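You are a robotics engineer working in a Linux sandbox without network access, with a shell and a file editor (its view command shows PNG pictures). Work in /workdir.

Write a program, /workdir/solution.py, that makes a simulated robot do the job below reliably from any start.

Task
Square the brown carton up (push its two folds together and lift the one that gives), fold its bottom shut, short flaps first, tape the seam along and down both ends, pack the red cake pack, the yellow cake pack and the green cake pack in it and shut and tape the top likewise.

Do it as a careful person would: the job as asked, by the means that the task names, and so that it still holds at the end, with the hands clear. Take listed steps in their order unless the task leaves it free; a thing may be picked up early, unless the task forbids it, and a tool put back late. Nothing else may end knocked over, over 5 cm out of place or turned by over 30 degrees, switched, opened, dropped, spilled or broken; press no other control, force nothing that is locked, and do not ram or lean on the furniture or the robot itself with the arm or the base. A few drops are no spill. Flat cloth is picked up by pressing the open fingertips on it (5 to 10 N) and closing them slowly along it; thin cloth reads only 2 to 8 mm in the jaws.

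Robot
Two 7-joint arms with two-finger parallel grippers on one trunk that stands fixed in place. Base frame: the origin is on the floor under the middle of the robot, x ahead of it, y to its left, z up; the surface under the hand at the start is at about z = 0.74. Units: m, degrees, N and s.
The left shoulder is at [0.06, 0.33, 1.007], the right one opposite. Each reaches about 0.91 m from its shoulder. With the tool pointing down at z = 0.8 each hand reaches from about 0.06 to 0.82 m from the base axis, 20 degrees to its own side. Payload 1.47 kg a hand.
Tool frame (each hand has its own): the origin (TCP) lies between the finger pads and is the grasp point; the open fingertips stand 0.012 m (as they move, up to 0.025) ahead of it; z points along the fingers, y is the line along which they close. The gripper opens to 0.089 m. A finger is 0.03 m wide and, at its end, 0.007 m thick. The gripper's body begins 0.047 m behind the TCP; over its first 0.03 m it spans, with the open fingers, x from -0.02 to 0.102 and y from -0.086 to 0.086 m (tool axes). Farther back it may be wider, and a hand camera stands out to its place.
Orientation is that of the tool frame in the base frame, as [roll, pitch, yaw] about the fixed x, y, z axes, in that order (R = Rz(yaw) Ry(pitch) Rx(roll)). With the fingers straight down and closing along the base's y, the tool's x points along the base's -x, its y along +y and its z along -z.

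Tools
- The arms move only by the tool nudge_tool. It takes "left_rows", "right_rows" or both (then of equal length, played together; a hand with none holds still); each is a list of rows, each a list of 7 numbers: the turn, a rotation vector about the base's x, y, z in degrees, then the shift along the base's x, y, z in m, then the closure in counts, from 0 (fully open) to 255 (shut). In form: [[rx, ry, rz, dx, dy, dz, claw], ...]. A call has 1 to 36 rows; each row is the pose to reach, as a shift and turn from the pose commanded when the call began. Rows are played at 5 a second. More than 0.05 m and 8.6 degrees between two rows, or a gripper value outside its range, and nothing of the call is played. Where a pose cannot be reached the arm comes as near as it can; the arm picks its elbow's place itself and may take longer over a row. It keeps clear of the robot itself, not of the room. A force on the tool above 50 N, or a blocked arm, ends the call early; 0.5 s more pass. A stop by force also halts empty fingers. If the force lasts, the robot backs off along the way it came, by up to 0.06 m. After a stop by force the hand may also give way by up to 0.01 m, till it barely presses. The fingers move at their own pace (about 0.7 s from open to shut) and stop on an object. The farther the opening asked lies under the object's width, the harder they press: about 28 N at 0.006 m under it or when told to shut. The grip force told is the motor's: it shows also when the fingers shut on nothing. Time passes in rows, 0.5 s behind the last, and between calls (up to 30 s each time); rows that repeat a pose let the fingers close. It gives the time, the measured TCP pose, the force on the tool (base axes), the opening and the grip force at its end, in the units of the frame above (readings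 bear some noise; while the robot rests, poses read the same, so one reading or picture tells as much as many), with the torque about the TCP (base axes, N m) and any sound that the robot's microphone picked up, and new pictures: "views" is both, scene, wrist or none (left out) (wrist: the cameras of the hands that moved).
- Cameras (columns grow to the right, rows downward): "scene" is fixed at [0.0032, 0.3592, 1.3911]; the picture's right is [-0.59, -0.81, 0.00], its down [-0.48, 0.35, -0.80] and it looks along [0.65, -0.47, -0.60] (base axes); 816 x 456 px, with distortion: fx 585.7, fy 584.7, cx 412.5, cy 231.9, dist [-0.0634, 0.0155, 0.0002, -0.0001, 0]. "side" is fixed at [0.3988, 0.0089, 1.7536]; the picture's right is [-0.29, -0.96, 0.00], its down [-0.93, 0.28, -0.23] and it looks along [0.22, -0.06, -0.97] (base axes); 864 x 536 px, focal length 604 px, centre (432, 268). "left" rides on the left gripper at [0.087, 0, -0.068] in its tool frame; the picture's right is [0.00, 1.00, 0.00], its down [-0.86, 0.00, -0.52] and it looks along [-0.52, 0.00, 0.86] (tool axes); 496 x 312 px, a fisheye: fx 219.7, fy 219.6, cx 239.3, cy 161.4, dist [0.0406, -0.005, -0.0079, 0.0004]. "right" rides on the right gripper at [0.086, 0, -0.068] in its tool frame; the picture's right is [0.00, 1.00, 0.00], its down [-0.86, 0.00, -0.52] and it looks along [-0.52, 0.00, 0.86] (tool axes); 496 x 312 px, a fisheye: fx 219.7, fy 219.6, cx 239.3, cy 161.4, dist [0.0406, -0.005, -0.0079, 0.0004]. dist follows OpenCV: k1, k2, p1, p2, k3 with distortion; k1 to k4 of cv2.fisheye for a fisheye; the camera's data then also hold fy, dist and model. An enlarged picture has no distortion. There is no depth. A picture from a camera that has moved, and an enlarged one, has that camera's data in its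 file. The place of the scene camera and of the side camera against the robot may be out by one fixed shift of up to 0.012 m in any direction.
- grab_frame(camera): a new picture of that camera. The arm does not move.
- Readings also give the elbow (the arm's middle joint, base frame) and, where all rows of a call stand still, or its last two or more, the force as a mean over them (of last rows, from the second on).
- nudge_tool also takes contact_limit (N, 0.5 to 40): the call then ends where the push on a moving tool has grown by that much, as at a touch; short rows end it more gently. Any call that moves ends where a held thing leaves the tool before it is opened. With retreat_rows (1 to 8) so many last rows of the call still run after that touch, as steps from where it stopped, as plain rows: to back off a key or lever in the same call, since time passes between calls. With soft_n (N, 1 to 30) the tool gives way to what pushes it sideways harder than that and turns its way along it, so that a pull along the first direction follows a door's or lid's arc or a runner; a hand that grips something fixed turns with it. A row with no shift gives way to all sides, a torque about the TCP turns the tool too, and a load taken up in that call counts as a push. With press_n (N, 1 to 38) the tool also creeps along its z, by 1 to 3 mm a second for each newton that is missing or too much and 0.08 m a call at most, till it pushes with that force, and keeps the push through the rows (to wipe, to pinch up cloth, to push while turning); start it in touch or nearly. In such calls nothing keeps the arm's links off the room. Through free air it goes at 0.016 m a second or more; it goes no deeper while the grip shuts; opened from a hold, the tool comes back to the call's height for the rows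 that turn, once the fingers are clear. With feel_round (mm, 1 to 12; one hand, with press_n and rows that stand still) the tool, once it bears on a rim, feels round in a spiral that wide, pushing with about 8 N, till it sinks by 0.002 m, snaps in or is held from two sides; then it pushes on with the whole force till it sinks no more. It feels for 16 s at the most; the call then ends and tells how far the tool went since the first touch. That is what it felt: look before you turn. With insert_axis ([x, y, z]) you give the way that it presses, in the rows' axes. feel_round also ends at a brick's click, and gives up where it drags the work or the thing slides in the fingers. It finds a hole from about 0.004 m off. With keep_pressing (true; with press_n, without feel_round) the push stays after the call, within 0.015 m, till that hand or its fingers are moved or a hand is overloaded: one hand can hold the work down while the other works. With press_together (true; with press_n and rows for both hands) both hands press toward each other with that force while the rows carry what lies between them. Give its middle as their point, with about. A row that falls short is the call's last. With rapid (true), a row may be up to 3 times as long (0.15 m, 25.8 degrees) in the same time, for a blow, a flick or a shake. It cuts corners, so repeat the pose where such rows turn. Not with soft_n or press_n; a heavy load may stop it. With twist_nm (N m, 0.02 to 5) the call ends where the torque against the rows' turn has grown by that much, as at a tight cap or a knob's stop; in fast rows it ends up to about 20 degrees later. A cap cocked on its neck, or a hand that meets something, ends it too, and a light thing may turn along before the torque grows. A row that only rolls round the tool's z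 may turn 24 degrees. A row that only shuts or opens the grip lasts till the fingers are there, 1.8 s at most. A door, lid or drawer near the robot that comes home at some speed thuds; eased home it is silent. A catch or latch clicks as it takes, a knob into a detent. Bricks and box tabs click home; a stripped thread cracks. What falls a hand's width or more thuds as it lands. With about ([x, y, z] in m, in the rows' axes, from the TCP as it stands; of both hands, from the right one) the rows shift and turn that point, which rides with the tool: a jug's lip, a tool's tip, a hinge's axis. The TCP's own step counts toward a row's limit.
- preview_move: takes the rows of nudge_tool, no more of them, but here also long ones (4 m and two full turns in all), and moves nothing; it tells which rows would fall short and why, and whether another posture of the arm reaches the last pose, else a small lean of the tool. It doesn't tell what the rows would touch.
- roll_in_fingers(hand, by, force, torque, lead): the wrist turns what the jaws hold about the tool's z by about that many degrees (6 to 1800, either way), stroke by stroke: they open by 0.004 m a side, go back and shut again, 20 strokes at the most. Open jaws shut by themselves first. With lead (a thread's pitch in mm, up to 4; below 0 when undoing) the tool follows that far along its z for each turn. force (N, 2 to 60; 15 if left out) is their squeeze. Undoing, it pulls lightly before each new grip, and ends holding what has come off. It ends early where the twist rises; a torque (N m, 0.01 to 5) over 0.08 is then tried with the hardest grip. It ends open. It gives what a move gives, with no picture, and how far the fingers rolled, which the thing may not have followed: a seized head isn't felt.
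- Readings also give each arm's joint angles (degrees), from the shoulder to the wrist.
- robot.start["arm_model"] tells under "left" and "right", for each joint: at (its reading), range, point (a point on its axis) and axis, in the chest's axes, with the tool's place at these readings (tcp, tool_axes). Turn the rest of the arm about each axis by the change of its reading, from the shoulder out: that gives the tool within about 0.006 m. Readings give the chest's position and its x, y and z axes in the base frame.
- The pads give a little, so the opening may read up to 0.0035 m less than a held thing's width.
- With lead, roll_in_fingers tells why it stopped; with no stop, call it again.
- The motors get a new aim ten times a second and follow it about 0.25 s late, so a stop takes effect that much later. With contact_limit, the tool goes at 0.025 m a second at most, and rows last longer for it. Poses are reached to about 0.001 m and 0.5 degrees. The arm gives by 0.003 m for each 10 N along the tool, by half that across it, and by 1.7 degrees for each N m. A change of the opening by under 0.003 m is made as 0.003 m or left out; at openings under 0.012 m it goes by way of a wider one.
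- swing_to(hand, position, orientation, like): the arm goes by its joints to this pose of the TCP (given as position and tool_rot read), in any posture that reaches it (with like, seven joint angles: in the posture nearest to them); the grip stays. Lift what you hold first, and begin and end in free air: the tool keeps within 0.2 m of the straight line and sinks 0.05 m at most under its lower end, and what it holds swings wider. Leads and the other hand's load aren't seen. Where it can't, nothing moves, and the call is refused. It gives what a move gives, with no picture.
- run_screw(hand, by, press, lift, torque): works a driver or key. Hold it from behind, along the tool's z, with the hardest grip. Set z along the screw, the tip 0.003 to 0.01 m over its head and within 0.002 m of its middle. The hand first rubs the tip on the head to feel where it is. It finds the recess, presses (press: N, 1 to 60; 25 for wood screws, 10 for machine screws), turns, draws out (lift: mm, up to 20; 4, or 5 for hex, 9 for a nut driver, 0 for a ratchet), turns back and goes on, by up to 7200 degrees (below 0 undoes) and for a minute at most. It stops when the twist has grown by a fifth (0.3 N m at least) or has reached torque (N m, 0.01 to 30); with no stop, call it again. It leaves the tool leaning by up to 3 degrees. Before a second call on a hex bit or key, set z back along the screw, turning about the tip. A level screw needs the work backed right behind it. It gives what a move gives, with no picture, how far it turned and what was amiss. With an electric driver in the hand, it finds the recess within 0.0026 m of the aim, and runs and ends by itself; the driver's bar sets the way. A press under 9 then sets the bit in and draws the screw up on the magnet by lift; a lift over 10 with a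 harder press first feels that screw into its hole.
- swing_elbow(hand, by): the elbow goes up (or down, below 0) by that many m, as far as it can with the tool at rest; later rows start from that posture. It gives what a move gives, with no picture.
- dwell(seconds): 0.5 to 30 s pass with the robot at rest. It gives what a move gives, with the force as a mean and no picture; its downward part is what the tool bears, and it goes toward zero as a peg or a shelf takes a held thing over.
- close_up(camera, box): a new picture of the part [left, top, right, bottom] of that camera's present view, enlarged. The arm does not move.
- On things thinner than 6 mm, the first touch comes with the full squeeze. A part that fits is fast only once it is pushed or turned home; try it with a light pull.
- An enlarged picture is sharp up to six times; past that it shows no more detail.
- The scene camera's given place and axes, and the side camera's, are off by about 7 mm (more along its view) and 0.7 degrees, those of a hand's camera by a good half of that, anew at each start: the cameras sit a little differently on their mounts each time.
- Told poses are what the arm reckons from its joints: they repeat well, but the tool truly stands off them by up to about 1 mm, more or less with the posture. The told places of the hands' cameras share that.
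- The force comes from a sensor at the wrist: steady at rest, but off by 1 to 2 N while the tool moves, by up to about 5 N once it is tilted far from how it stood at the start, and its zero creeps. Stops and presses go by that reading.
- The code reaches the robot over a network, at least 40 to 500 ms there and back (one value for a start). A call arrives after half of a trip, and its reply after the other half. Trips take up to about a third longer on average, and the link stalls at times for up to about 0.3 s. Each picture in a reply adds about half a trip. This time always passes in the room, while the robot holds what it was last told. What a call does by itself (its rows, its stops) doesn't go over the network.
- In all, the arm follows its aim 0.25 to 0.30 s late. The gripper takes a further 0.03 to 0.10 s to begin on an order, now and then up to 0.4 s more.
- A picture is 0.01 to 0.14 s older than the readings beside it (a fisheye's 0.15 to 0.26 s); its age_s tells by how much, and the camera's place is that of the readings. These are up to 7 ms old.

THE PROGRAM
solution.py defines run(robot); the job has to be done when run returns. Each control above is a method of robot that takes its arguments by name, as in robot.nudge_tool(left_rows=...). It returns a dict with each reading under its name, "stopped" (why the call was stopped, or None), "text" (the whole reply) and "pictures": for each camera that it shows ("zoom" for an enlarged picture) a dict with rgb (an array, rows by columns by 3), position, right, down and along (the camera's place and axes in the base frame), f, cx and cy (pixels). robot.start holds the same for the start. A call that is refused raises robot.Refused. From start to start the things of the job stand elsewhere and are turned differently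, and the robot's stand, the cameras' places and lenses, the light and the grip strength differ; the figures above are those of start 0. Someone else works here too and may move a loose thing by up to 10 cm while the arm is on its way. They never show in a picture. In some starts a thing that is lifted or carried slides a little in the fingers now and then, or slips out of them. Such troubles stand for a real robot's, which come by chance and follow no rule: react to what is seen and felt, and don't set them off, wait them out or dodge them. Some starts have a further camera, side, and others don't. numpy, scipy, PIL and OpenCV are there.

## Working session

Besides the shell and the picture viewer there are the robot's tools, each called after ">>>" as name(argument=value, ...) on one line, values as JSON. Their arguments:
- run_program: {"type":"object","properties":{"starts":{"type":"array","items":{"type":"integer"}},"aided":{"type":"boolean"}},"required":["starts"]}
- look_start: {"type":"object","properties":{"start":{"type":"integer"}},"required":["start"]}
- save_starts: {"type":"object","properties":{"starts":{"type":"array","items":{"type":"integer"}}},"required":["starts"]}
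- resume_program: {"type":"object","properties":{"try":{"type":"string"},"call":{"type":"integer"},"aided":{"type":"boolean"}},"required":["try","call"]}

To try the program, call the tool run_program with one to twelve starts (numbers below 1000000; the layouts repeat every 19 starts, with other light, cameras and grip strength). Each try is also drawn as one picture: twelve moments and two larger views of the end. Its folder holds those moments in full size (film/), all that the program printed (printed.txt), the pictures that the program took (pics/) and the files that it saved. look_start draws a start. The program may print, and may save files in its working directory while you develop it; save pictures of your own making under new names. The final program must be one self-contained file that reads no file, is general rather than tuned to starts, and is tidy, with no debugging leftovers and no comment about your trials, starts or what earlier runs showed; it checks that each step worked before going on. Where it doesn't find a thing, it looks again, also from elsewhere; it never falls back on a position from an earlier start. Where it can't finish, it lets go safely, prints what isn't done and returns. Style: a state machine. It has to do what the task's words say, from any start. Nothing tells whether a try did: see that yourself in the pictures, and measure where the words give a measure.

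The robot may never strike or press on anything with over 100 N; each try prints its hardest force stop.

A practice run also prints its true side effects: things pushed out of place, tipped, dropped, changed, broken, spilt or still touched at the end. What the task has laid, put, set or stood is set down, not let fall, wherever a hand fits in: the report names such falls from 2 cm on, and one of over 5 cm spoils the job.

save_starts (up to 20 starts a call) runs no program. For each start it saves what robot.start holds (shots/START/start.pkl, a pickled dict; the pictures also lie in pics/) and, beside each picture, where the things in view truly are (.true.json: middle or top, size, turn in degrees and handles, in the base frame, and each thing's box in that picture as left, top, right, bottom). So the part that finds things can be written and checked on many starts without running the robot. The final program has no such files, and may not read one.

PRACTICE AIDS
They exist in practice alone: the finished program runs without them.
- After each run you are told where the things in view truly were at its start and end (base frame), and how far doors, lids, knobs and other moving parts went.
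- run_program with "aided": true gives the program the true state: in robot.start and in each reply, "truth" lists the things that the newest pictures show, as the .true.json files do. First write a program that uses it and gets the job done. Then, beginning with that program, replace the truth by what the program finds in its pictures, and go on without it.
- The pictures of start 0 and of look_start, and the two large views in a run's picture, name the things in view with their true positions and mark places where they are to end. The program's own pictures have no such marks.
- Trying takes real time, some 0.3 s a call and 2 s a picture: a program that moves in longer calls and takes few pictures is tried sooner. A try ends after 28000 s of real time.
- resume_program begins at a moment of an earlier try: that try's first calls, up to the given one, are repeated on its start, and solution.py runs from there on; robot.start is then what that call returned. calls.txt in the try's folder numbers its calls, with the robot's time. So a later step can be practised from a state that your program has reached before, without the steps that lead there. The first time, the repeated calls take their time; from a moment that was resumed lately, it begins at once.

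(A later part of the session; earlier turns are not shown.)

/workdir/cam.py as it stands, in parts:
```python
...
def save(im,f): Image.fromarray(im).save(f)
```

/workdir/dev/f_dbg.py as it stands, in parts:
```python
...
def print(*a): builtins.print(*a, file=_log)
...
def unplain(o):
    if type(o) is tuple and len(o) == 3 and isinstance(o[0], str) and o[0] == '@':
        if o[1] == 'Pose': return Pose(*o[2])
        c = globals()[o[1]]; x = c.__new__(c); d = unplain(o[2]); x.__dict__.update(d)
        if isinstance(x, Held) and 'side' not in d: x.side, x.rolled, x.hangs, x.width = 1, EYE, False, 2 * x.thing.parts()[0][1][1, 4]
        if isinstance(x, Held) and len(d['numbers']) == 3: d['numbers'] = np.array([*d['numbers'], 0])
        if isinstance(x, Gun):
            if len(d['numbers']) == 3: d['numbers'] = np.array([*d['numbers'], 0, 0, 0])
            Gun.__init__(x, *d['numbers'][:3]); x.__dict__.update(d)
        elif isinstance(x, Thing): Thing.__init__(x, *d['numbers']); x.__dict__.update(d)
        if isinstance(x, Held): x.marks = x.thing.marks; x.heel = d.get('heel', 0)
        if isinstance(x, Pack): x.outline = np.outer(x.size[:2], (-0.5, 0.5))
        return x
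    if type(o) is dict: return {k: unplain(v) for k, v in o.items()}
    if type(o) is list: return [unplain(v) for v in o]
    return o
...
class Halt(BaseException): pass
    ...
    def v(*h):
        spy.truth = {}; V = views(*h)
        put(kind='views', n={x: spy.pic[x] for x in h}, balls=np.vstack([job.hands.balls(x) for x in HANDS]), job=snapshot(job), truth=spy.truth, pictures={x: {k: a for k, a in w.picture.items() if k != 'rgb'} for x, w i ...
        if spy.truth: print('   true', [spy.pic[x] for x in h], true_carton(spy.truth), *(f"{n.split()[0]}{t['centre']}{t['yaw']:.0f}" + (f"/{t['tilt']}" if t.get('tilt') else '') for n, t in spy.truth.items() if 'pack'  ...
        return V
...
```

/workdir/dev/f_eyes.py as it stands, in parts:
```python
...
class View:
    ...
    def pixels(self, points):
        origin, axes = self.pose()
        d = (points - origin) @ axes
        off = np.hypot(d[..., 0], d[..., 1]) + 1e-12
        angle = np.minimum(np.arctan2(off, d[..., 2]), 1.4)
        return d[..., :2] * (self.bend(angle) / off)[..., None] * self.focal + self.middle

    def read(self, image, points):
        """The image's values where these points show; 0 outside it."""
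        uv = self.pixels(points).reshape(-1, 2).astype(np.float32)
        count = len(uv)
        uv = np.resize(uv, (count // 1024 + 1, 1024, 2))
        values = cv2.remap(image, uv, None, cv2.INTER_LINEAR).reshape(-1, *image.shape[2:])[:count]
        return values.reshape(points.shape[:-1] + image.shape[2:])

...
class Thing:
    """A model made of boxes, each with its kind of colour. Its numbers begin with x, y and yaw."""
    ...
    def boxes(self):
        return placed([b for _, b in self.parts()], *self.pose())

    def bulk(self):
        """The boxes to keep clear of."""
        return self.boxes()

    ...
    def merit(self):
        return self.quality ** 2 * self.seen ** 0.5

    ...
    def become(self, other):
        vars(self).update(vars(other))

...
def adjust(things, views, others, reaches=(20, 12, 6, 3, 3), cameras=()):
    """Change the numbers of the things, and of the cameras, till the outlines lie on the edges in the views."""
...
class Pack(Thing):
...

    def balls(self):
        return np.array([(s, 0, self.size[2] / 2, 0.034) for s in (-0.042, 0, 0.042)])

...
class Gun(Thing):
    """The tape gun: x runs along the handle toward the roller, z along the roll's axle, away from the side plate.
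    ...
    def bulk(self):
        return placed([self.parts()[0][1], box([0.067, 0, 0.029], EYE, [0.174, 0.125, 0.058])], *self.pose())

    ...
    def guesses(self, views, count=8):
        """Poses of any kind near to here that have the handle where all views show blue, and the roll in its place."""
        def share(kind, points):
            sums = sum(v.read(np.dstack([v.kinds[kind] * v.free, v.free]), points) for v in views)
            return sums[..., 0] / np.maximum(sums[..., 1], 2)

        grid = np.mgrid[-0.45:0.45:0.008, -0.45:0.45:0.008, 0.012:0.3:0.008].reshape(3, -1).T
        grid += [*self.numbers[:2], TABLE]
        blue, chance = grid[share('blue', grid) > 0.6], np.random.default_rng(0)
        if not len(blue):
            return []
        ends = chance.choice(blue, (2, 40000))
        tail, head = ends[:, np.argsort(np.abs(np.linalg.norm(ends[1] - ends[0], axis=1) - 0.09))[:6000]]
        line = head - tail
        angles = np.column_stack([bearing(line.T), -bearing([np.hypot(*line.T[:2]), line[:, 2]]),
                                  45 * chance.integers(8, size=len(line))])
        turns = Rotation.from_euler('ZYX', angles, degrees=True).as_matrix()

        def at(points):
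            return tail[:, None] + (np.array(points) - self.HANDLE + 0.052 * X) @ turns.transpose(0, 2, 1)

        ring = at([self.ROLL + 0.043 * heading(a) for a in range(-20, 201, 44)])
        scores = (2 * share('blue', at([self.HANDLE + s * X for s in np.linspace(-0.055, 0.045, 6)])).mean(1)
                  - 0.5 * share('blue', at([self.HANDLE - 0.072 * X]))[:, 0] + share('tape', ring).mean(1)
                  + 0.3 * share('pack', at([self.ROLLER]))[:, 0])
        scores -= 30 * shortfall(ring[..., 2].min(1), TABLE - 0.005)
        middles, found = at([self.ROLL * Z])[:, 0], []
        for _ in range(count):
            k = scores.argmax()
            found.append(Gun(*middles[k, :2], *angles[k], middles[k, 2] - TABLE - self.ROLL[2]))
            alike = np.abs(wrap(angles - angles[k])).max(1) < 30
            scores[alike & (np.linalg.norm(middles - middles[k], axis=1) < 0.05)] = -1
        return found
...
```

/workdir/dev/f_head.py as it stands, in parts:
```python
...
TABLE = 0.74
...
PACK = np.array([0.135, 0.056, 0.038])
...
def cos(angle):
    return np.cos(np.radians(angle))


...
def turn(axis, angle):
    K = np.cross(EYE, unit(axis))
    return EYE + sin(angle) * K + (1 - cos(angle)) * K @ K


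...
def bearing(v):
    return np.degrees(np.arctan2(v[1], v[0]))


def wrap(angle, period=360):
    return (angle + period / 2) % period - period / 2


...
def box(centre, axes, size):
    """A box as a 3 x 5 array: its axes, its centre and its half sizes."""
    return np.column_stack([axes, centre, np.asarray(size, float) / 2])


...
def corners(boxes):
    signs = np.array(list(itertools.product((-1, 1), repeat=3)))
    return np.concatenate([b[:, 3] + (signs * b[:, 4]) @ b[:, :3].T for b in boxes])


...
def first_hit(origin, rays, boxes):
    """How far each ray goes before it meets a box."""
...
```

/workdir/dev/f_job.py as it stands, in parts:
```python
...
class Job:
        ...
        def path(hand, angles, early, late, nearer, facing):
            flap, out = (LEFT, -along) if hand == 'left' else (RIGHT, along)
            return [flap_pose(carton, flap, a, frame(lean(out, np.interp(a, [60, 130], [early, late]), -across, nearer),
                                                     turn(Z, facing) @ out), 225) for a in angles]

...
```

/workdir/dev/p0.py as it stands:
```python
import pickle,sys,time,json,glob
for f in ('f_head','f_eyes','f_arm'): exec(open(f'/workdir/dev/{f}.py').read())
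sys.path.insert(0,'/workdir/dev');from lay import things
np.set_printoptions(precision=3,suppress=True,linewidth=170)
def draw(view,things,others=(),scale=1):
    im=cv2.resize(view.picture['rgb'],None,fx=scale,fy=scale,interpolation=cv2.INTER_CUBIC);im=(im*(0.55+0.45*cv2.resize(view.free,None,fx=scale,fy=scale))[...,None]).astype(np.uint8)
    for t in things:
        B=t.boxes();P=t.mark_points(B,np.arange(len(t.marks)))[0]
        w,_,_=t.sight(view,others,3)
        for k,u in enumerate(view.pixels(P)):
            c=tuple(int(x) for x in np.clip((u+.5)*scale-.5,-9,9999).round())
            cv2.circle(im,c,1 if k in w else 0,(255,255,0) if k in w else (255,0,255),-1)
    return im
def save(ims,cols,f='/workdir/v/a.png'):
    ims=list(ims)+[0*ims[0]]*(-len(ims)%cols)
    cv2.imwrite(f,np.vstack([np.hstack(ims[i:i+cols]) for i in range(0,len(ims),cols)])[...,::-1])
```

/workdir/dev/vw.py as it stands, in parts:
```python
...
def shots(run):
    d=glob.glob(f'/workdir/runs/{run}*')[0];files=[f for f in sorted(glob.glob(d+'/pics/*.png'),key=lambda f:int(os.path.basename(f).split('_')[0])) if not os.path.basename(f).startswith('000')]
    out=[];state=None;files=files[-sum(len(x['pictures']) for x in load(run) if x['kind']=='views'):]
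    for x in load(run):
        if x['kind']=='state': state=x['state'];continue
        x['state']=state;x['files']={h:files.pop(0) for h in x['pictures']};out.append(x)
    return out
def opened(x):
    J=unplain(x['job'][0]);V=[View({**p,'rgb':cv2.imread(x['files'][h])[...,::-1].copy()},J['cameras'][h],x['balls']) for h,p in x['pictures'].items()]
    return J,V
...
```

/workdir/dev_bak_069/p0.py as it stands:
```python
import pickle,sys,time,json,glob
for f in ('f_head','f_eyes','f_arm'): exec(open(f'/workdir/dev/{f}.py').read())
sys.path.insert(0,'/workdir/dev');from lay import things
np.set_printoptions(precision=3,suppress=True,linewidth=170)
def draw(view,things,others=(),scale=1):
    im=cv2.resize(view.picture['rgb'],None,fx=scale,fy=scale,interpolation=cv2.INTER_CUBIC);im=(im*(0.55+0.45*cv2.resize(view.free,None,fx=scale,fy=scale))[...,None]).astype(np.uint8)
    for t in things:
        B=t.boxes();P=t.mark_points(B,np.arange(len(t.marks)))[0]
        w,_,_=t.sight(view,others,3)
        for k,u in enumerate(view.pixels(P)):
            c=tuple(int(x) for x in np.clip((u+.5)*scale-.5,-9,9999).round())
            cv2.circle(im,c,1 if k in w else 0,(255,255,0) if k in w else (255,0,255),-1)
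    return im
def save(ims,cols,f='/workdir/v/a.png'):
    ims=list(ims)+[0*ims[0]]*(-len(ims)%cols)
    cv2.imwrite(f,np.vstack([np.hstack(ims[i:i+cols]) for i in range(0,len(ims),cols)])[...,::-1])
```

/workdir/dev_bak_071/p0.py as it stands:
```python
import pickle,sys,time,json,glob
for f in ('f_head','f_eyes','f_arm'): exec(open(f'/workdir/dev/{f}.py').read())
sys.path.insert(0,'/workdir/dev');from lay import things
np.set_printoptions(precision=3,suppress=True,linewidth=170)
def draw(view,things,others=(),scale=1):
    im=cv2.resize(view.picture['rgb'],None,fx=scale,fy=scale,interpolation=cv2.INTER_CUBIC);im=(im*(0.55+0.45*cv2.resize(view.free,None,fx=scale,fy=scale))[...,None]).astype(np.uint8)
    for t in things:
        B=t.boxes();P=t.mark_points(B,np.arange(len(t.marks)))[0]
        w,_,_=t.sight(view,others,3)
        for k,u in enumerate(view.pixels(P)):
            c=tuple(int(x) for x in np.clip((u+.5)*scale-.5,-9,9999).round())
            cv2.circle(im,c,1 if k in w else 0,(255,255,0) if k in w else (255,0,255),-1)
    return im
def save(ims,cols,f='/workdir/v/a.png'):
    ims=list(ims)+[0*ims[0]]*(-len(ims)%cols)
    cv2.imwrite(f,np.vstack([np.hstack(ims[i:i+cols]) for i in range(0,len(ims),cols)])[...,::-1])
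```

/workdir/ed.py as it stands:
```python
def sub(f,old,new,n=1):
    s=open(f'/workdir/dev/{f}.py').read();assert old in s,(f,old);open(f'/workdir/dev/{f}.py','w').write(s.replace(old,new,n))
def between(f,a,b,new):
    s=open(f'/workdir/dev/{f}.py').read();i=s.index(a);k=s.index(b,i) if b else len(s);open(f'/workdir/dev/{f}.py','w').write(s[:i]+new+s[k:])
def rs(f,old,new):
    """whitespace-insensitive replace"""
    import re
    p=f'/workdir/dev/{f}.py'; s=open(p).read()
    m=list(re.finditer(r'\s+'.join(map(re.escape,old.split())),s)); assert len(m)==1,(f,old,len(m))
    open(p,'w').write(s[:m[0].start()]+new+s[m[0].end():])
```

```bash
cd /workdir && sed -n '/def draw/,$p' dev/p0.py | cut -c1-240; cat > dev/k0.py <<'E'
"""library: the pack drops of a stress run, with their views"""
exec(open('/workdir/dev/vw.py').read())
def drops(R):
    out=[]
    for d in sorted(glob.glob(f'/workdir/runs/{R}_start*')):
        cur=None
        for x in shots(os.path.basename(d)):
            if x['state']=='find_pack':
                if cur is None: cur=dict(run=os.path.basename(d),shots=[],truth=None,colour=x['job'][0]['slipped'][2]['colour'],n=min(x['n'].values()));out.append(cur)
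                cur['shots'].append(x);cur['truth']=x['truth'].get(cur['colour']+' cake pack',cur['truth'])
            else: cur=None
    return out
def crop(v,p,half=55,scale=2,im=None):
    u=np.rint(v.pixels(np.array(p))).astype(int);im=v.rgb.astype(np.uint8) if im is None else im
    im=cv2.copyMakeBorder(im,300,300,300,300,cv2.BORDER_CONSTANT);u=np.clip(u,-200,[690,500])+300
    return cv2.resize(im[u[1]-half:u[1]+half,u[0]-half:u[0]+half],None,fx=scale,fy=scale,interpolation=cv2.INTER_CUBIC)
E
cat > dev/k1.py <<'E'
exec(open('/workdir/dev/k0.py').read())
rows=[]
for c in drops('071'):
    t=c['truth'];print(c['run'][9:],c['n'],c['colour'],len(c['shots']),t and (t['centre'],t['yaw'],t.get('tilt'),t.get('foot_top_z')))
    if t and t['centre'][2]>.77:
        V=[v for x in c['shots'][:2] for v in opened(x)[1]]
        rows.append(np.hstack([crop(v,t['centre'],60,1.6) for v in V[:4]]))
if len(rows)%2: rows.append(0*rows[0])
cv2.imwrite('/workdir/v/a.png',np.vstack([np.hstack(rows[i:i+2]) for i in range(0,len(rows),2)])[...,::-1])
E
python3 dev/k1.py
```

```text
def draw(view,things,others=(),scale=1):
    im=cv2.resize(view.picture['rgb'],None,fx=scale,fy=scale,interpolation=cv2.INTER_CUBIC);im=(im*(0.55+0.45*cv2.resize(view.free,None,fx=scale,fy=scale))[...,None]).astype(np.uint8)
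    for t in things:
        B=t.boxes();P=t.mark_points(B,np.arange(len(t.marks)))[0]
        w,_,_=t.sight(view,others,3)
        for k,u in enumerate(view.pixels(P)):
            c=tuple(int(x) for x in np.clip((u+.5)*scale-.5,-9,9999).round())
            cv2.circle(im,c,1 if k in w else 0,(255,255,0) if k in w else (255,0,255),-1)
    return im
def save(ims,cols,f='/workdir/v/a.png'):
    ims=list(ims)+[0*ims[0]]*(-len(ims)%cols)
    cv2.imwrite(f,np.vstack([np.hstack(ims[i:i+cols]) for i in range(0,len(ims),cols)])[...,::-1])
266 431 red 2 ([0.567, 0.131, 0.759], -124.0, 0, [0.74, 0.778])
266 472 red 24 ([0.471, -0.112, 0.81], 45.0, 138, [0.747, 0.873])
267 397 red 2 ([0.612, 0.097, 0.759], -145.0, 0, [0.74, 0.778])
267 460 red 24 ([0.459, -0.088, 0.805], 23.0, 140, [0.747, 0.863])
268 411 red 2 ([0.482, 0.07, 0.759], -138.0, 0, [0.74, 0.778])
268 504 yellow 4 ([0.524, 0.011, 0.807], 174.0, 90, [0.74, 0.875])
269 629 red 2 ([0.568, 0.049, 0.759], -173.0, 0, [0.74, 0.778])
269 757 yellow 4 ([0.469, -0.12, 0.766], 22.0, 180, [0.747, 0.785])
269 881 green 2 ([0.688, 0.069, 0.759], -56.0, 0, [0.74, 0.778])
269 935 green 24 ([0.477, -0.144, 0.809], -140.0, 134, [0.743, 0.875])
270 419 red 4 ([0.576, 0.228, 0.797], 74.0, 0, [0.778, 0.816])
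271 424 red 2 ([0.647, 0.05, 0.759], 48.0, 0, [0.74, 0.778])
271 539 yellow 2 ([0.507, 0.117, 0.759], -130.0, 0, [0.74, 0.778])
271 640 green 2 ([0.649, 0.264, 0.759], 22.0, 0, [0.74, 0.778])
271 678 green 2 ([0.648, 0.264, 0.759], 21.0, 0, [0.74, 0.778])
271 750 green 2 ([0.541, 0.098, 0.759], 17.0, 0, [0.74, 0.778])
271 795 green 24 ([0.51, -0.125, 0.774], 26.0, 94, [0.744, 0.804])
272 423 red 19 ([0.533, -0.173, 0.803], -104.0, 138, [0.743, 0.862])
272 656 yellow 2 ([0.676, 0.115, 0.759], 80.0, 180, [0.74, 0.778])
272 718 yellow 4 ([0.523, -0.112, 0.804], 21.0, 180, [0.785, 0.823])
272 891 green 2 ([0.632, 0.049, 0.759], -26.0, 0, [0.74, 0.778])
273 413 red 2 ([0.554, 0.145, 0.759], -116.0, 0, [0.74, 0.778])
273 529 yellow 2 ([0.583, 0.094, 0.759], -162.0, 0, [0.74, 0.778])
273 646 green 2 ([0.71, 0.147, 0.759], -176.0, 0, [0.74, 0.778])
273 690 green 24 ([0.546, -0.151, 0.793], 60.0, 155, [0.747, 0.838])
274 447 red 2 ([0.475, 0.131, 0.759], -115.0, 0, [0.74, 0.778])
274 561 yellow 2 ([0.636, 0.173, 0.759], -117.0, 0, [0.74, 0.778])
274 606 yellow 3 ([0.493, -0.114, 0.765], -157.0, 5, [0.744, 0.787])
274 704 green 2 ([0.66, 0.001, 0.759], -11.0, 0, [0.74, 0.778])
275 406 red 2 ([0.541, 0.017, 0.759], 179.0, 0, [0.74, 0.778])
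275 533 yellow 2 ([0.57, 0.016, 0.759], 59.0, 0, [0.74, 0.778])
275 637 green 2 ([0.548, -0.048, 0.759], 176.0, 0, [0.74, 0.778])
275 747 green 24 ([0.482, -0.081, 0.798], -17.0, 113, [0.743, 0.852])
276 489 red 2 ([0.562, 0.048, 0.778], -165.0, 17, [0.74, 0.816])
276 639 yellow 6 ([0.606, 0.011, 0.787], 26.0, 86, [0.74, 0.835])
277 487 red 2 ([0.549, 0.13, 0.759], -93.0, 0, [0.74, 0.778])
277 631 yellow 2 ([0.531, 0.163, 0.759], -35.0, 0, [0.74, 0.778])
277 674 yellow 2 ([0.525, 0.133, 0.768], 148.0, 90, [0.74, 0.796])
277 897 green 2 ([0.57, 0.057, 0.759], -160.0, 180, [0.74, 0.778])
```

View /workdir/v/a.png

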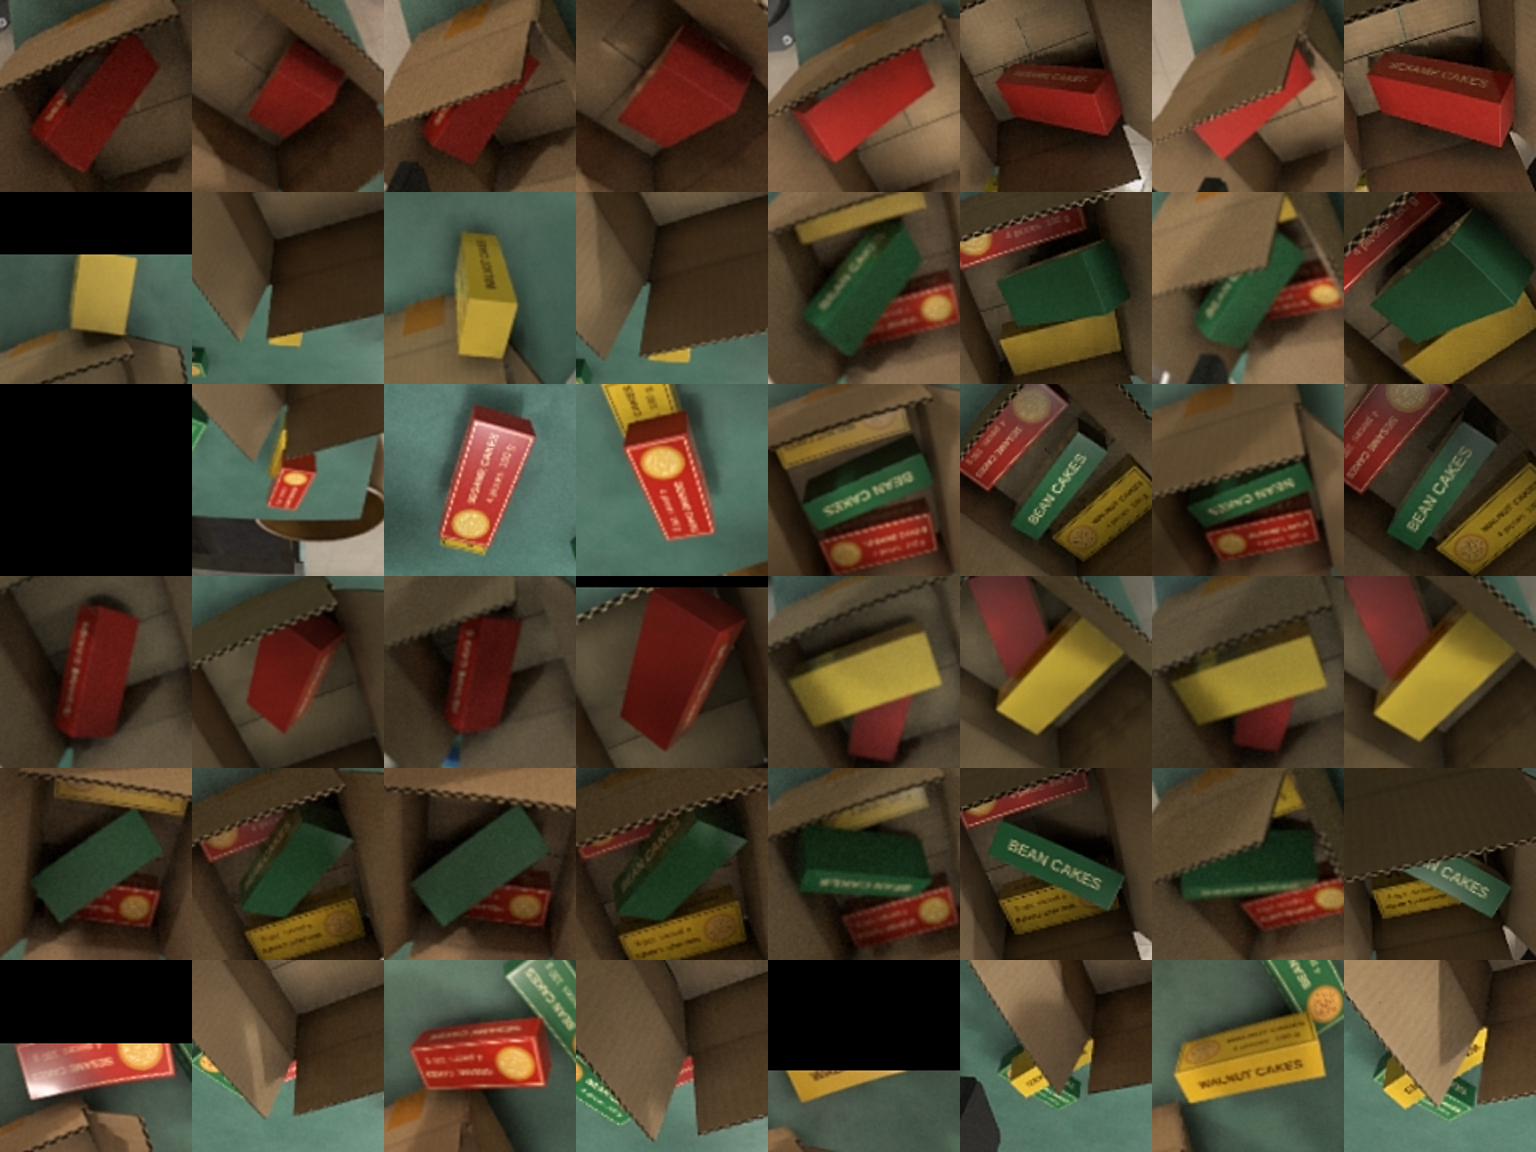

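```bash
cd /workdir && sed -n 60,146p dev/f_head.py && sed -n 18,40p dev/f_arm.py && grep -n "floor\|\.shapes\|pack.numbers\|Pack(" dev/f_job.py dev/f_eyes.py | cut -c1-160
```

```text
    return v / np.linalg.norm(v, axis=-1, keepdims=True)


def turn(axis, angle):
    K = np.cross(EYE, unit(axis))
    return EYE + sin(angle) * K + (1 - cos(angle)) * K @ K


def heading(angle):
    return np.array([cos(angle), sin(angle), 0.0])


def bearing(v):
    return np.degrees(np.arctan2(v[1], v[0]))


def wrap(angle, period=360):
    return (angle + period / 2) % period - period / 2


def shortfall(value, wanted):
    return np.maximum(wanted - value, 0)


def frame(z, x_hint):
    """Axes with this z, and x as near to x_hint as can be."""
    z = unit(z)
    x = unit(x_hint - z * (z @ x_hint))
    return np.column_stack([x, np.cross(z, x), z])


def lean(toward, angle, also_toward=X, also_angle=0):
    """The tool's z when it points down and the wrist leans over in one or two level directions."""
    return unit(-Z - toward * sin(angle) / cos(angle) - also_toward * sin(also_angle) / cos(also_angle))


def box(centre, axes, size):
    """A box as a 3 x 5 array: its axes, its centre and its half sizes."""
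    return np.column_stack([axes, centre, np.asarray(size, float) / 2])


def placed(boxes, axes, origin):
    boxes = np.array(boxes, float)
    boxes[:, :, :4] = axes @ boxes[:, :, :4]
    boxes[:, :, 3] += origin
    return boxes


def disc(centre, radius, height):
    return [box(centre, turn(Z, a), [2.01 * radius * cos(11.25), 2.01 * radius * sin(11.25), height])
            for a in np.arange(0, 180, 22.5)]


def corners(boxes):
    signs = np.array(list(itertools.product((-1, 1), repeat=3)))
    return np.concatenate([b[:, 3] + (signs * b[:, 4]) @ b[:, :3].T for b in boxes])


def distance(points, boxes):
    """From each point to the nearest box; below 0 inside."""
    least = np.ones(points.shape[:-1])
    for b in boxes:
        out = np.abs((points - b[:, 3]) @ b[:, :3]) - b[:, 4]
        deepest = np.maximum(np.maximum(out[..., 0], out[..., 1]), out[..., 2])
        out = np.maximum(out, 0)
        least = np.minimum(least, np.sqrt(np.einsum('...i,...i', out, out)) + np.minimum(deepest, 0))
    return least


def inside(points, outline):
    """How far within a convex outline on the table the points lie."""
    normals = unit((np.roll(outline, -1, 0) - outline) @ [[0, 1], [-1, 0]])
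    normals *= np.sign((outline.mean(0) - outline[0]) @ normals[0])
    return (points[..., :2] @ normals.T - (outline * normals).sum(1)).min(-1)


def first_hit(origin, rays, boxes):
    """How far each ray goes before it meets a box."""
    least = np.full(len(rays), np.inf)
    for b in boxes:
        start, pace = (origin - b[:, 3]) @ b[:, :3], rays @ b[:, :3] + 1e-12
        one, other = (-b[:, 4] - start) / pace, (b[:, 4] - start) / pace
        enter, leave = np.minimum(one, other).max(1), np.maximum(one, other).min(1)
        least = np.where((enter <= leave) & (enter > 0), np.minimum(least, enter), least)
    return least


def hand_balls(claw):
    """Balls (x, y, z, radius) that stand for a hand, in its tool frame; the first FINGERS of them are the fingers."""
    half, tip = opening(claw) / 2, fingertip(claw)
    wide = np.interp(half, [0, 0.028, 0.044], [0.036, 0.061, 0.07])
    back = np.interp(half, [0, 0.028, 0.044], [0.052, 0.057, 0.068])
    paired = [(-0.007, half + 0.003, tip - 0.008, 0.008), (0.007, half + 0.003, tip - 0.008, 0.008),
              (0, half + 0.002, tip - 0.035, 0.015), (0, wide, -back, 0.018), (0, (half + wide) / 2, -0.035, 0.015),
              (0, 0.031, -0.068, 0.022), (0, 0.024, -0.098, 0.029), (0, 0.018, -0.13, 0.035)]
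    single = [(0, 0, -0.068, 0.022), (0, 0, -0.17, 0.043), (0, 0, -0.21, 0.043), (0, 0, -0.25, 0.043),
              (-0.034, 0, -0.1, 0.025), (0.087, 0, -0.068, 0.023), (0.058, 0, -0.105, 0.018)]
    return np.array([(x, s * y, z, r) for x, y, z, r in paired for s in (-1, 1)] + single)


def ball_gap(balls, others):
    """From each ball to the nearest of the others."""
    least = np.ones(balls.shape[:-1])
    centres = np.ascontiguousarray(balls[..., :3])
    squares = np.einsum('...i,...i', centres, centres)
    for other in others:
        apart = np.sqrt(np.abs(squares - centres @ (2 * other[:3]) + other[:3] @ other[:3]))
        least = np.minimum(least, apart - other[3])
    return least - balls[..., 3]

dev/f_job.py:65:        self.packs = [Pack(colour, *self.NOWHERE) for colour in PACKS]
dev/f_job.py:363:            shapes = thing.shapes() + self.former * (thing is self.carton) if any_shape else ()
dev/f_job.py:572:        for behind, pack in reversed([*enumerate(sorted(in_way, key=lambda pack: pack.numbers[1]))]):
dev/f_job.py:1055:        pack.floor = 2 * BOARD * (pack.colour in self.packed)
dev/f_job.py:1070:            pack.numbers = np.array([*place[:2], carton.numbers[2] + 90])
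dev/f_job.py:1088:        askew = abs(wrap(pack.numbers[2] - carton.numbers[2] + 90, 180))
dev/f_job.py:1127:        floor = carton.middle() + s * carton.level_axes()[0] - (SHORT_HINGE - BOARD / 2) * Z
dev/f_job.py:1134:            return [held.hand_for(turn(Z, carton.numbers[2] + side * 90), floor, claw, z)
dev/f_job.py:1138:            return [held.hand_for(turn(Z, pack.numbers[2] + spin), pack.pose()[1], wide, z)
dev/f_job.py:1152:        cramped = distance(footprints([pack.numbers], (-0.035, 0.035), (-span, span)), self.others(pack)).min() < room
dev/f_job.py:1162:        pack.numbers[2] += spin
dev/f_job.py:1170:        require(touched and hands.aim[held.hand].p[2] < floor[2] + pack.size[2] + 0.019,
dev/f_job.py:1171:                f'the {pack.name} does not come to rest on the floor')
dev/f_job.py:1172:        self.unload(turn(Z, carton.numbers[2] + 90), floor)
dev/f_job.py:1173:        self.packed[pack.colour], pack.floor = s, 2 * BOARD
dev/f_eyes.py:307:class Pack(Thing):
dev/f_eyes.py:308:    """A cake pack, lying on a face or on a long side, on the table or on the carton's floor."""
dev/f_eyes.py:312:        self.colour, self.name, self.size, self.floor = colour, colour + ' pack', size, 0.0
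dev/f_eyes.py:320:        return turn(Z, self.numbers[2]), np.array([*self.numbers[:2], TABLE + self.floor])
dev/f_eyes.py:323:        return [Pack(self.colour, *self.numbers, self.size[[0, 2, 1]])]
dev/f_eyes.py:335:        (u, v), top = self.size[:2] / 2, self.floor + self.size[2]
dev/f_eyes.py:336:        return [(self.colour, top, (-u, u, -v, v), 1), (self.colour, self.floor, (-u, u, -v, v), 0.5),
```

```bash
cd /workdir && python3 - <<'E'
from ed import *
between('f_eyes','class Pack(Thing):','    def balls(self):\n        return np.array([(s, 0','''def share(views, kind, points, hiding=()):
    """How much these points show in that kind of colour, in the views in which they are not hidden."""
    shown = chances = 0
    for view in views:
        colour, free = np.moveaxis(view.read(np.dstack([view.kinds[kind] * view.free, view.free]), points), -1, 0)
        if len(hiding):
            sights = points - view.pose()[0]
            free = np.where(first_hit(view.pose()[0], sights, hiding) < 1, colour, free)
        shown, chances = shown + colour, chances + free
    return shown / np.maximum(chances, 2)


class Tumbled(Thing):
    """A pack in any pose. Its numbers: where its middle is, and a turn from the given axes."""
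    spread, least_seen, least_quality = np.array([0.03] * 3 + [0.3] * 3), 50, 0.55

    def __init__(self, colour, axes, middle):
        self.colour, self.axes = colour, axes
        super().__init__(*middle, 0, 0, 0)

    def parts(self):
        return [(self.colour, box([0, 0, 0], EYE, PACK))]

    def pose(self):
        return Rotation.from_rotvec(self.numbers[3:]).as_matrix() @ self.axes, self.numbers[:3]


class Pack(Thing):
    """A cake pack, lying on a face or on a long side, on the table or on the carton's floor. A fall may tilt it."""
    swivel = 2  # how far it is apt to pivot in the jaws

    def __init__(self, colour, x, y, yaw, size=PACK, floor=0.0, tilt=EYE):
        self.colour, self.name, self.size, self.floor, self.tilt = colour, colour + ' pack', size, floor, tilt
        self.outline = np.outer(size[:2], (-0.5, 0.5))
        super().__init__(x, y, yaw)

    def parts(self):
        return [('pack', box([0, 0, self.size[2] / 2], EYE, self.size))]

    def pose(self):
        return turn(Z, self.numbers[2]) @ self.tilt, np.array([*self.numbers[:2], TABLE + self.floor])

    def lay(self, x, y, yaw):
        self.become(Pack(self.colour, x, y, yaw, self.size))

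    def shapes(self):
        return [Pack(self.colour, *self.numbers, self.size[[0, 2, 1]])]

    def aspects(self, solid):
        """This pack in the place of a box, with each long face in turn for its top and either end ahead."""
        for spin, roll in itertools.product((0, 180), range(0, 360, 90)):
            turned = turn(Z, spin) @ turn(X, roll)
            axes, size = solid[:, :3] @ turned, 2 * np.abs(solid[:, 4] @ turned)
            (x, y, z), yaw = solid[:, 3] - size[2] / 2 * axes[:, 2], bearing(axes[:, 0])
            yield Pack(self.colour, x, y, yaw, size, z - TABLE, turn(Z, -yaw) @ axes)

    def fallen(self, views, others):
        """The pack as these views show it best after a fall, if they do."""
        fits = self.guesses(views, others)
        for fit in fits:
            adjust([fit], views, others, (12, 8, 5, 3, 3))
        best = max(fits, key=Thing.merit, default=None)
        if best and best.found():
            return max(self.aspects(best.boxes()[0]), key=lambda pack: pack.tilt[2, 2])

    def guesses(self, views, others, count=6, cell=0.007):
        """Poses of any kind near to here that lie wholly where all views show the pack's colour."""
        cells, chance = np.zeros((90, 90, 30)), np.random.default_rng(0)
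        least = np.array([*self.numbers[:2] - 45 * cell, TABLE - cell])
        index = np.argwhere(cells[1:-1, 1:-1, 1:-1] == 0) + 1
        index = index[share(views, self.colour, least + cell * index) > 0.25]
        cells[tuple(index.T)] = share(views, self.colour, least + cell * index, others)
        if cells.max() < 0.8:
            return []
        middles = least + cell * chance.choice(np.argwhere(cells > 0.8), 60000)
        turns = Rotation.random(len(middles), random_state=0).as_matrix()
        spots = np.array(list(itertools.product((-0.45, 0, 0.45), (-0.38, 0.38), (-0.33, 0.33)))) * PACK
        index = np.rint((middles[:, None] + spots @ turns.transpose(0, 2, 1) - least) / cell).astype(int)
        scores, found = cells[tuple(np.clip(index, 0, np.array(cells.shape) - 1).T)].mean(0), []
        for _ in range(count):
            k = scores.argmax()
            found.append(Tumbled(self.colour, turns[k], middles[k]))
            alike = np.abs((turns * turns[k]).sum(1)).min(1) > cos(25)
            scores[alike & (np.linalg.norm(middles - middles[k], axis=1) < 0.03)] = -1
        return found

''')
sub('f_eyes','''        def share(kind, points):
            sums = sum(v.read(np.dstack([v.kinds[kind] * v.free, v.free]), points) for v in views)
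            return sums[..., 0] / np.maximum(sums[..., 1], 2)

''','''        shown = functools.partial(share, views)
''')
s=open('dev/f_eyes.py').read().replace("share('blue'","shown('blue'").replace("share('tape'","shown('tape'").replace("share('pack'","shown('pack'");open('dev/f_eyes.py','w').write(s)
sub('f_eyes','''    def balls(self):
        return np.array([*((*(self.ROLL''','''    def lay(self, x, y, yaw):
        self.become(Gun(x, y, yaw))

    def balls(self):
        return np.array([*((*(self.ROLL''')
sub('f_dbg',"x.outline = np.outer(x.size[:2], (-0.5, 0.5))","x.outline = np.outer(x.size[:2], (-0.5, 0.5)); x.tilt = d.get('tilt', EYE)")
E
cat > dev/k2.py <<'E'
"""k2.py RUN [nviews] : fit the fallen packs of a stress run and compare with the truth"""
exec(open('/workdir/dev/k0.py').read())
N=int(sys.argv[2]) if len(sys.argv)>2 else 4
for c in drops(sys.argv[1]):
    t=c['truth'];V=[v for x in c['shots'][:N] for v in opened(x)[1]][:N];J=opened(c['shots'][1])[0]
    pack=J['slipped'];others=[b for th in (J['carton'],*J['packs'],J['gun'],J['leaflet']) if th.name!=pack.name for b in th.bulk()]
    t0=time.time();fits=pack.guesses(V,others);t1=time.time()
    for f in fits: adjust([f],V,others,(12,8,5,3,3))
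    s=f"{c['run'][9:]} {c['n']} {c['colour'][0]} z{t['centre'][2]:.3f}"
    if not fits: print(s,'none');continue
    b=max(fits,key=Thing.merit);A,m=b.pose();z=corners(b.boxes())[:,2]
    tilt=np.degrees(np.arccos(abs(A[2,2])));tt=min(t['tilt'],180-t['tilt'])
    good=[np.linalg.norm(f.numbers[:3]-m)<.004 and np.abs((f.pose()[0]*A).sum(0)).min()>.99 for f in fits]
    print(s,'q%.2f/%d'%(b.quality,b.seen),'err',((m-t['centre'])*1000).round().astype(int),'tilt %d/%d'%(tilt,tt),'yaw %d'%wrap(bearing(A[:,0])-t['yaw'],180),''.join('x' if g else '.' for g in good),'2nd %.2f'%max([0]+[f.merit()/b.merit() for f,g in zip(fits,good) if not g]),'%.1f+%.1fs'%(t1-t0,time.time()-t1))
E
OMP_NUM_THREADS=1 python3 dev/k2.py 071
```

```text
266 431 r z0.759 q0.81/86 err [ 0 -1 -1] tilt 0/0 yaw 1 xx.... 2nd 0.61 0.4+0.4s
266 472 r z0.810 q0.93/148 err [0 1 0] tilt 43/42 yaw 0 .x.x.. 2nd 0.44 0.3+0.4s
267 397 r z0.759 q0.88/63 err [ 2  0 -2] tilt 3/0 yaw 0 .xx.x. 2nd 0.68 0.3+0.4s
267 460 r z0.805 q0.94/112 err [ 0  0 -2] tilt 39/40 yaw 0 .xxxxx 2nd 0.60 0.4+0.4s
268 411 r z0.759 q0.80/54 err [ 0 -2 -4] tilt 69/0 yaw -2 x..... 2nd 0.53 0.3+0.3s
268 504 y z0.807 q0.94/73 err [0 1 0] tilt 89/90 yaw -35 xx..xx 2nd 0.27 0.3+0.3s
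269 629 r z0.759 q0.81/59 err [ 0  1 -1] tilt 9/0 yaw 0 .x..x. 2nd 0.97 0.3+0.4s
269 757 y z0.766 q0.78/90 err [-2 -2  4] tilt 18/0 yaw 0 ..x.x. 2nd 0.85 0.3+0.3s
269 881 g z0.759 q0.84/148 err [-1 -1 -1] tilt 8/0 yaw 0 x.x... 2nd 0.95 0.3+0.4s
269 935 g z0.809 q0.85/145 err [ 0  1 -2] tilt 46/46 yaw 1 ...x.. 2nd 0.59 0.3+0.4s
270 419 r z0.797 q0.80/123 err [ 1 -1 -2] tilt 5/0 yaw 0 ..x... 2nd 0.66 0.4+0.3s
271 424 r z0.759 q0.91/112 err [ 1  0 -1] tilt 1/0 yaw 0 .....x 2nd 0.70 0.3+0.4s
271 539 y z0.759 q0.95/102 err [-1 -1 -2] tilt 0/0 yaw 0 x....x 2nd 0.40 0.4+0.4s
271 640 g z0.759 q0.86/105 err [ 0 -2 -5] tilt 9/0 yaw 1 ..x... 2nd 0.92 0.4+0.4s
271 678 g z0.759 q0.79/103 err [ 0 -1 -3] tilt 6/0 yaw 0 xx.... 2nd 0.95 0.4+0.4s
271 750 g z0.759 q0.88/64 err [ 0  0 -8] tilt 7/0 yaw 0 x..... 2nd 0.98 0.3+0.4s
271 795 g z0.774 q0.68/137 err [0 1 0] tilt 82/86 yaw 0 x.x..x 2nd 0.89 0.3+0.4s
272 423 r z0.803 q0.96/130 err [ 0 -1 -3] tilt 42/42 yaw 0 ..x.x. 2nd 0.71 0.4+0.4s
272 656 y z0.759 q0.74/53 err [ 1 -1  9] tilt 36/0 yaw -6 .x.... 2nd 0.76 0.3+0.4s
272 718 y z0.804 q0.63/130 err [ 1 -5 11] tilt 46/0 yaw 0 x..x.. 2nd 0.91 0.4+0.4s
272 891 g z0.759 q0.54/79 err [30 -1 16] tilt 52/0 yaw -22 ...x.. 2nd 0.88 0.3+0.4s
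273 413 r z0.759 q0.95/102 err [ 0 -1 -1] tilt 0/0 yaw 0 x....x 2nd 0.49 0.4+0.4s
273 529 y z0.759 q0.95/100 err [-1  0 -2] tilt 0/0 yaw 0 x.x.x. 2nd 0.52 0.3+0.4s
273 646 g z0.759 q0.73/123 err [ 0 -1 -3] tilt 0/0 yaw 0 .x.... 2nd 0.73 0.3+0.4s
273 690 g z0.793 q0.67/139 err [1 0 1] tilt 43/25 yaw 0 .x.... 2nd 0.88 0.4+0.4s
274 447 r z0.759 q0.77/82 err [ 0 -1 -1] tilt 5/0 yaw 0 ..x.x. 2nd 0.64 0.3+0.4s
274 561 y z0.759 q0.98/109 err [-1  0 -2] tilt 2/0 yaw 0 ..xxxx 2nd 0.49 0.4+0.4s
274 606 y z0.765 q0.78/109 err [0 2 2] tilt 80/5 yaw 0 ...xx. 2nd 0.95 0.3+0.4s
274 704 g z0.759 q0.84/112 err [ 0 -2 -6] tilt 5/0 yaw 0 x..... 2nd 0.82 0.3+0.4s
275 406 r z0.759 q0.87/92 err [ 0  0 -3] tilt 4/0 yaw 0 x.x... 2nd 0.68 0.3+0.3s
275 533 y z0.759 q0.89/98 err [ 0  0 -3] tilt 3/0 yaw 0 x..... 2nd 0.70 0.4+0.4s
275 637 g z0.759 q0.76/79 err [ 0  2 -1] tilt 2/0 yaw 0 x..... 2nd 0.82 0.3+0.3s
275 747 g z0.798 q0.84/120 err [0 2 0] tilt 60/67 yaw 0 xxxxx. 2nd 0.44 0.3+0.4s
276 489 r z0.778 q0.78/74 err [ 0 -1 -3] tilt 17/17 yaw 0 .x..xx 2nd 0.70 0.3+0.4s
276 639 y z0.787 q0.59/83 err [-2  7 13] tilt 22/86 yaw -5 ....xx 2nd 0.66 0.3+0.4s
277 487 r z0.759 q0.90/92 err [0 1 0] tilt 2/0 yaw 0 xx.... 2nd 0.49 0.3+0.4s
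277 631 y z0.759 q0.60/106 err [-1  1  5] tilt 37/0 yaw -1 ..x... 2nd 0.90 0.3+0.4s
277 674 y z0.768 q0.54/98 err [ 3 -2 20] tilt 40/90 yaw -11 x..... 2nd 0.35 0.3+0.4s
277 897 g z0.759 q0.92/93 err [0 1 0] tilt 0/0 yaw 0 x..x.. 2nd 0.57 0.3+0.4s
```

```bash
cd /workdir && cat > dev/k3.py <<'E'
"""k3.py RUN start:n ... : crops with colour maps"""
exec(open('/workdir/dev/k0.py').read())
rows=[]
for c in drops(sys.argv[1]):
    if f"{c['run'][9:]}:{c['n']}" not in sys.argv: continue
    t=c['truth'];V=[v for x in c['shots'][:2] for v in opened(x)[1]][2:4];row=[]
    for v in V:
        g=lambda m:(255*np.dstack([m]*3)).astype(np.uint8)
        row+=[crop(v,t['centre'],55,1.5),crop(v,t['centre'],55,1.5,g(v.kinds.get('only-'+c['colour'],v.kinds[c['colour']]))),crop(v,t['centre'],55,1.5,g(v.kinds['pack']))]
    rows.append(np.hstack(row))
save(rows,1)
E
python3 dev/k3.py 071 269:757 272:718 272:891 273:690 276:639 277:674 271:795
```

```text
(no output)
```

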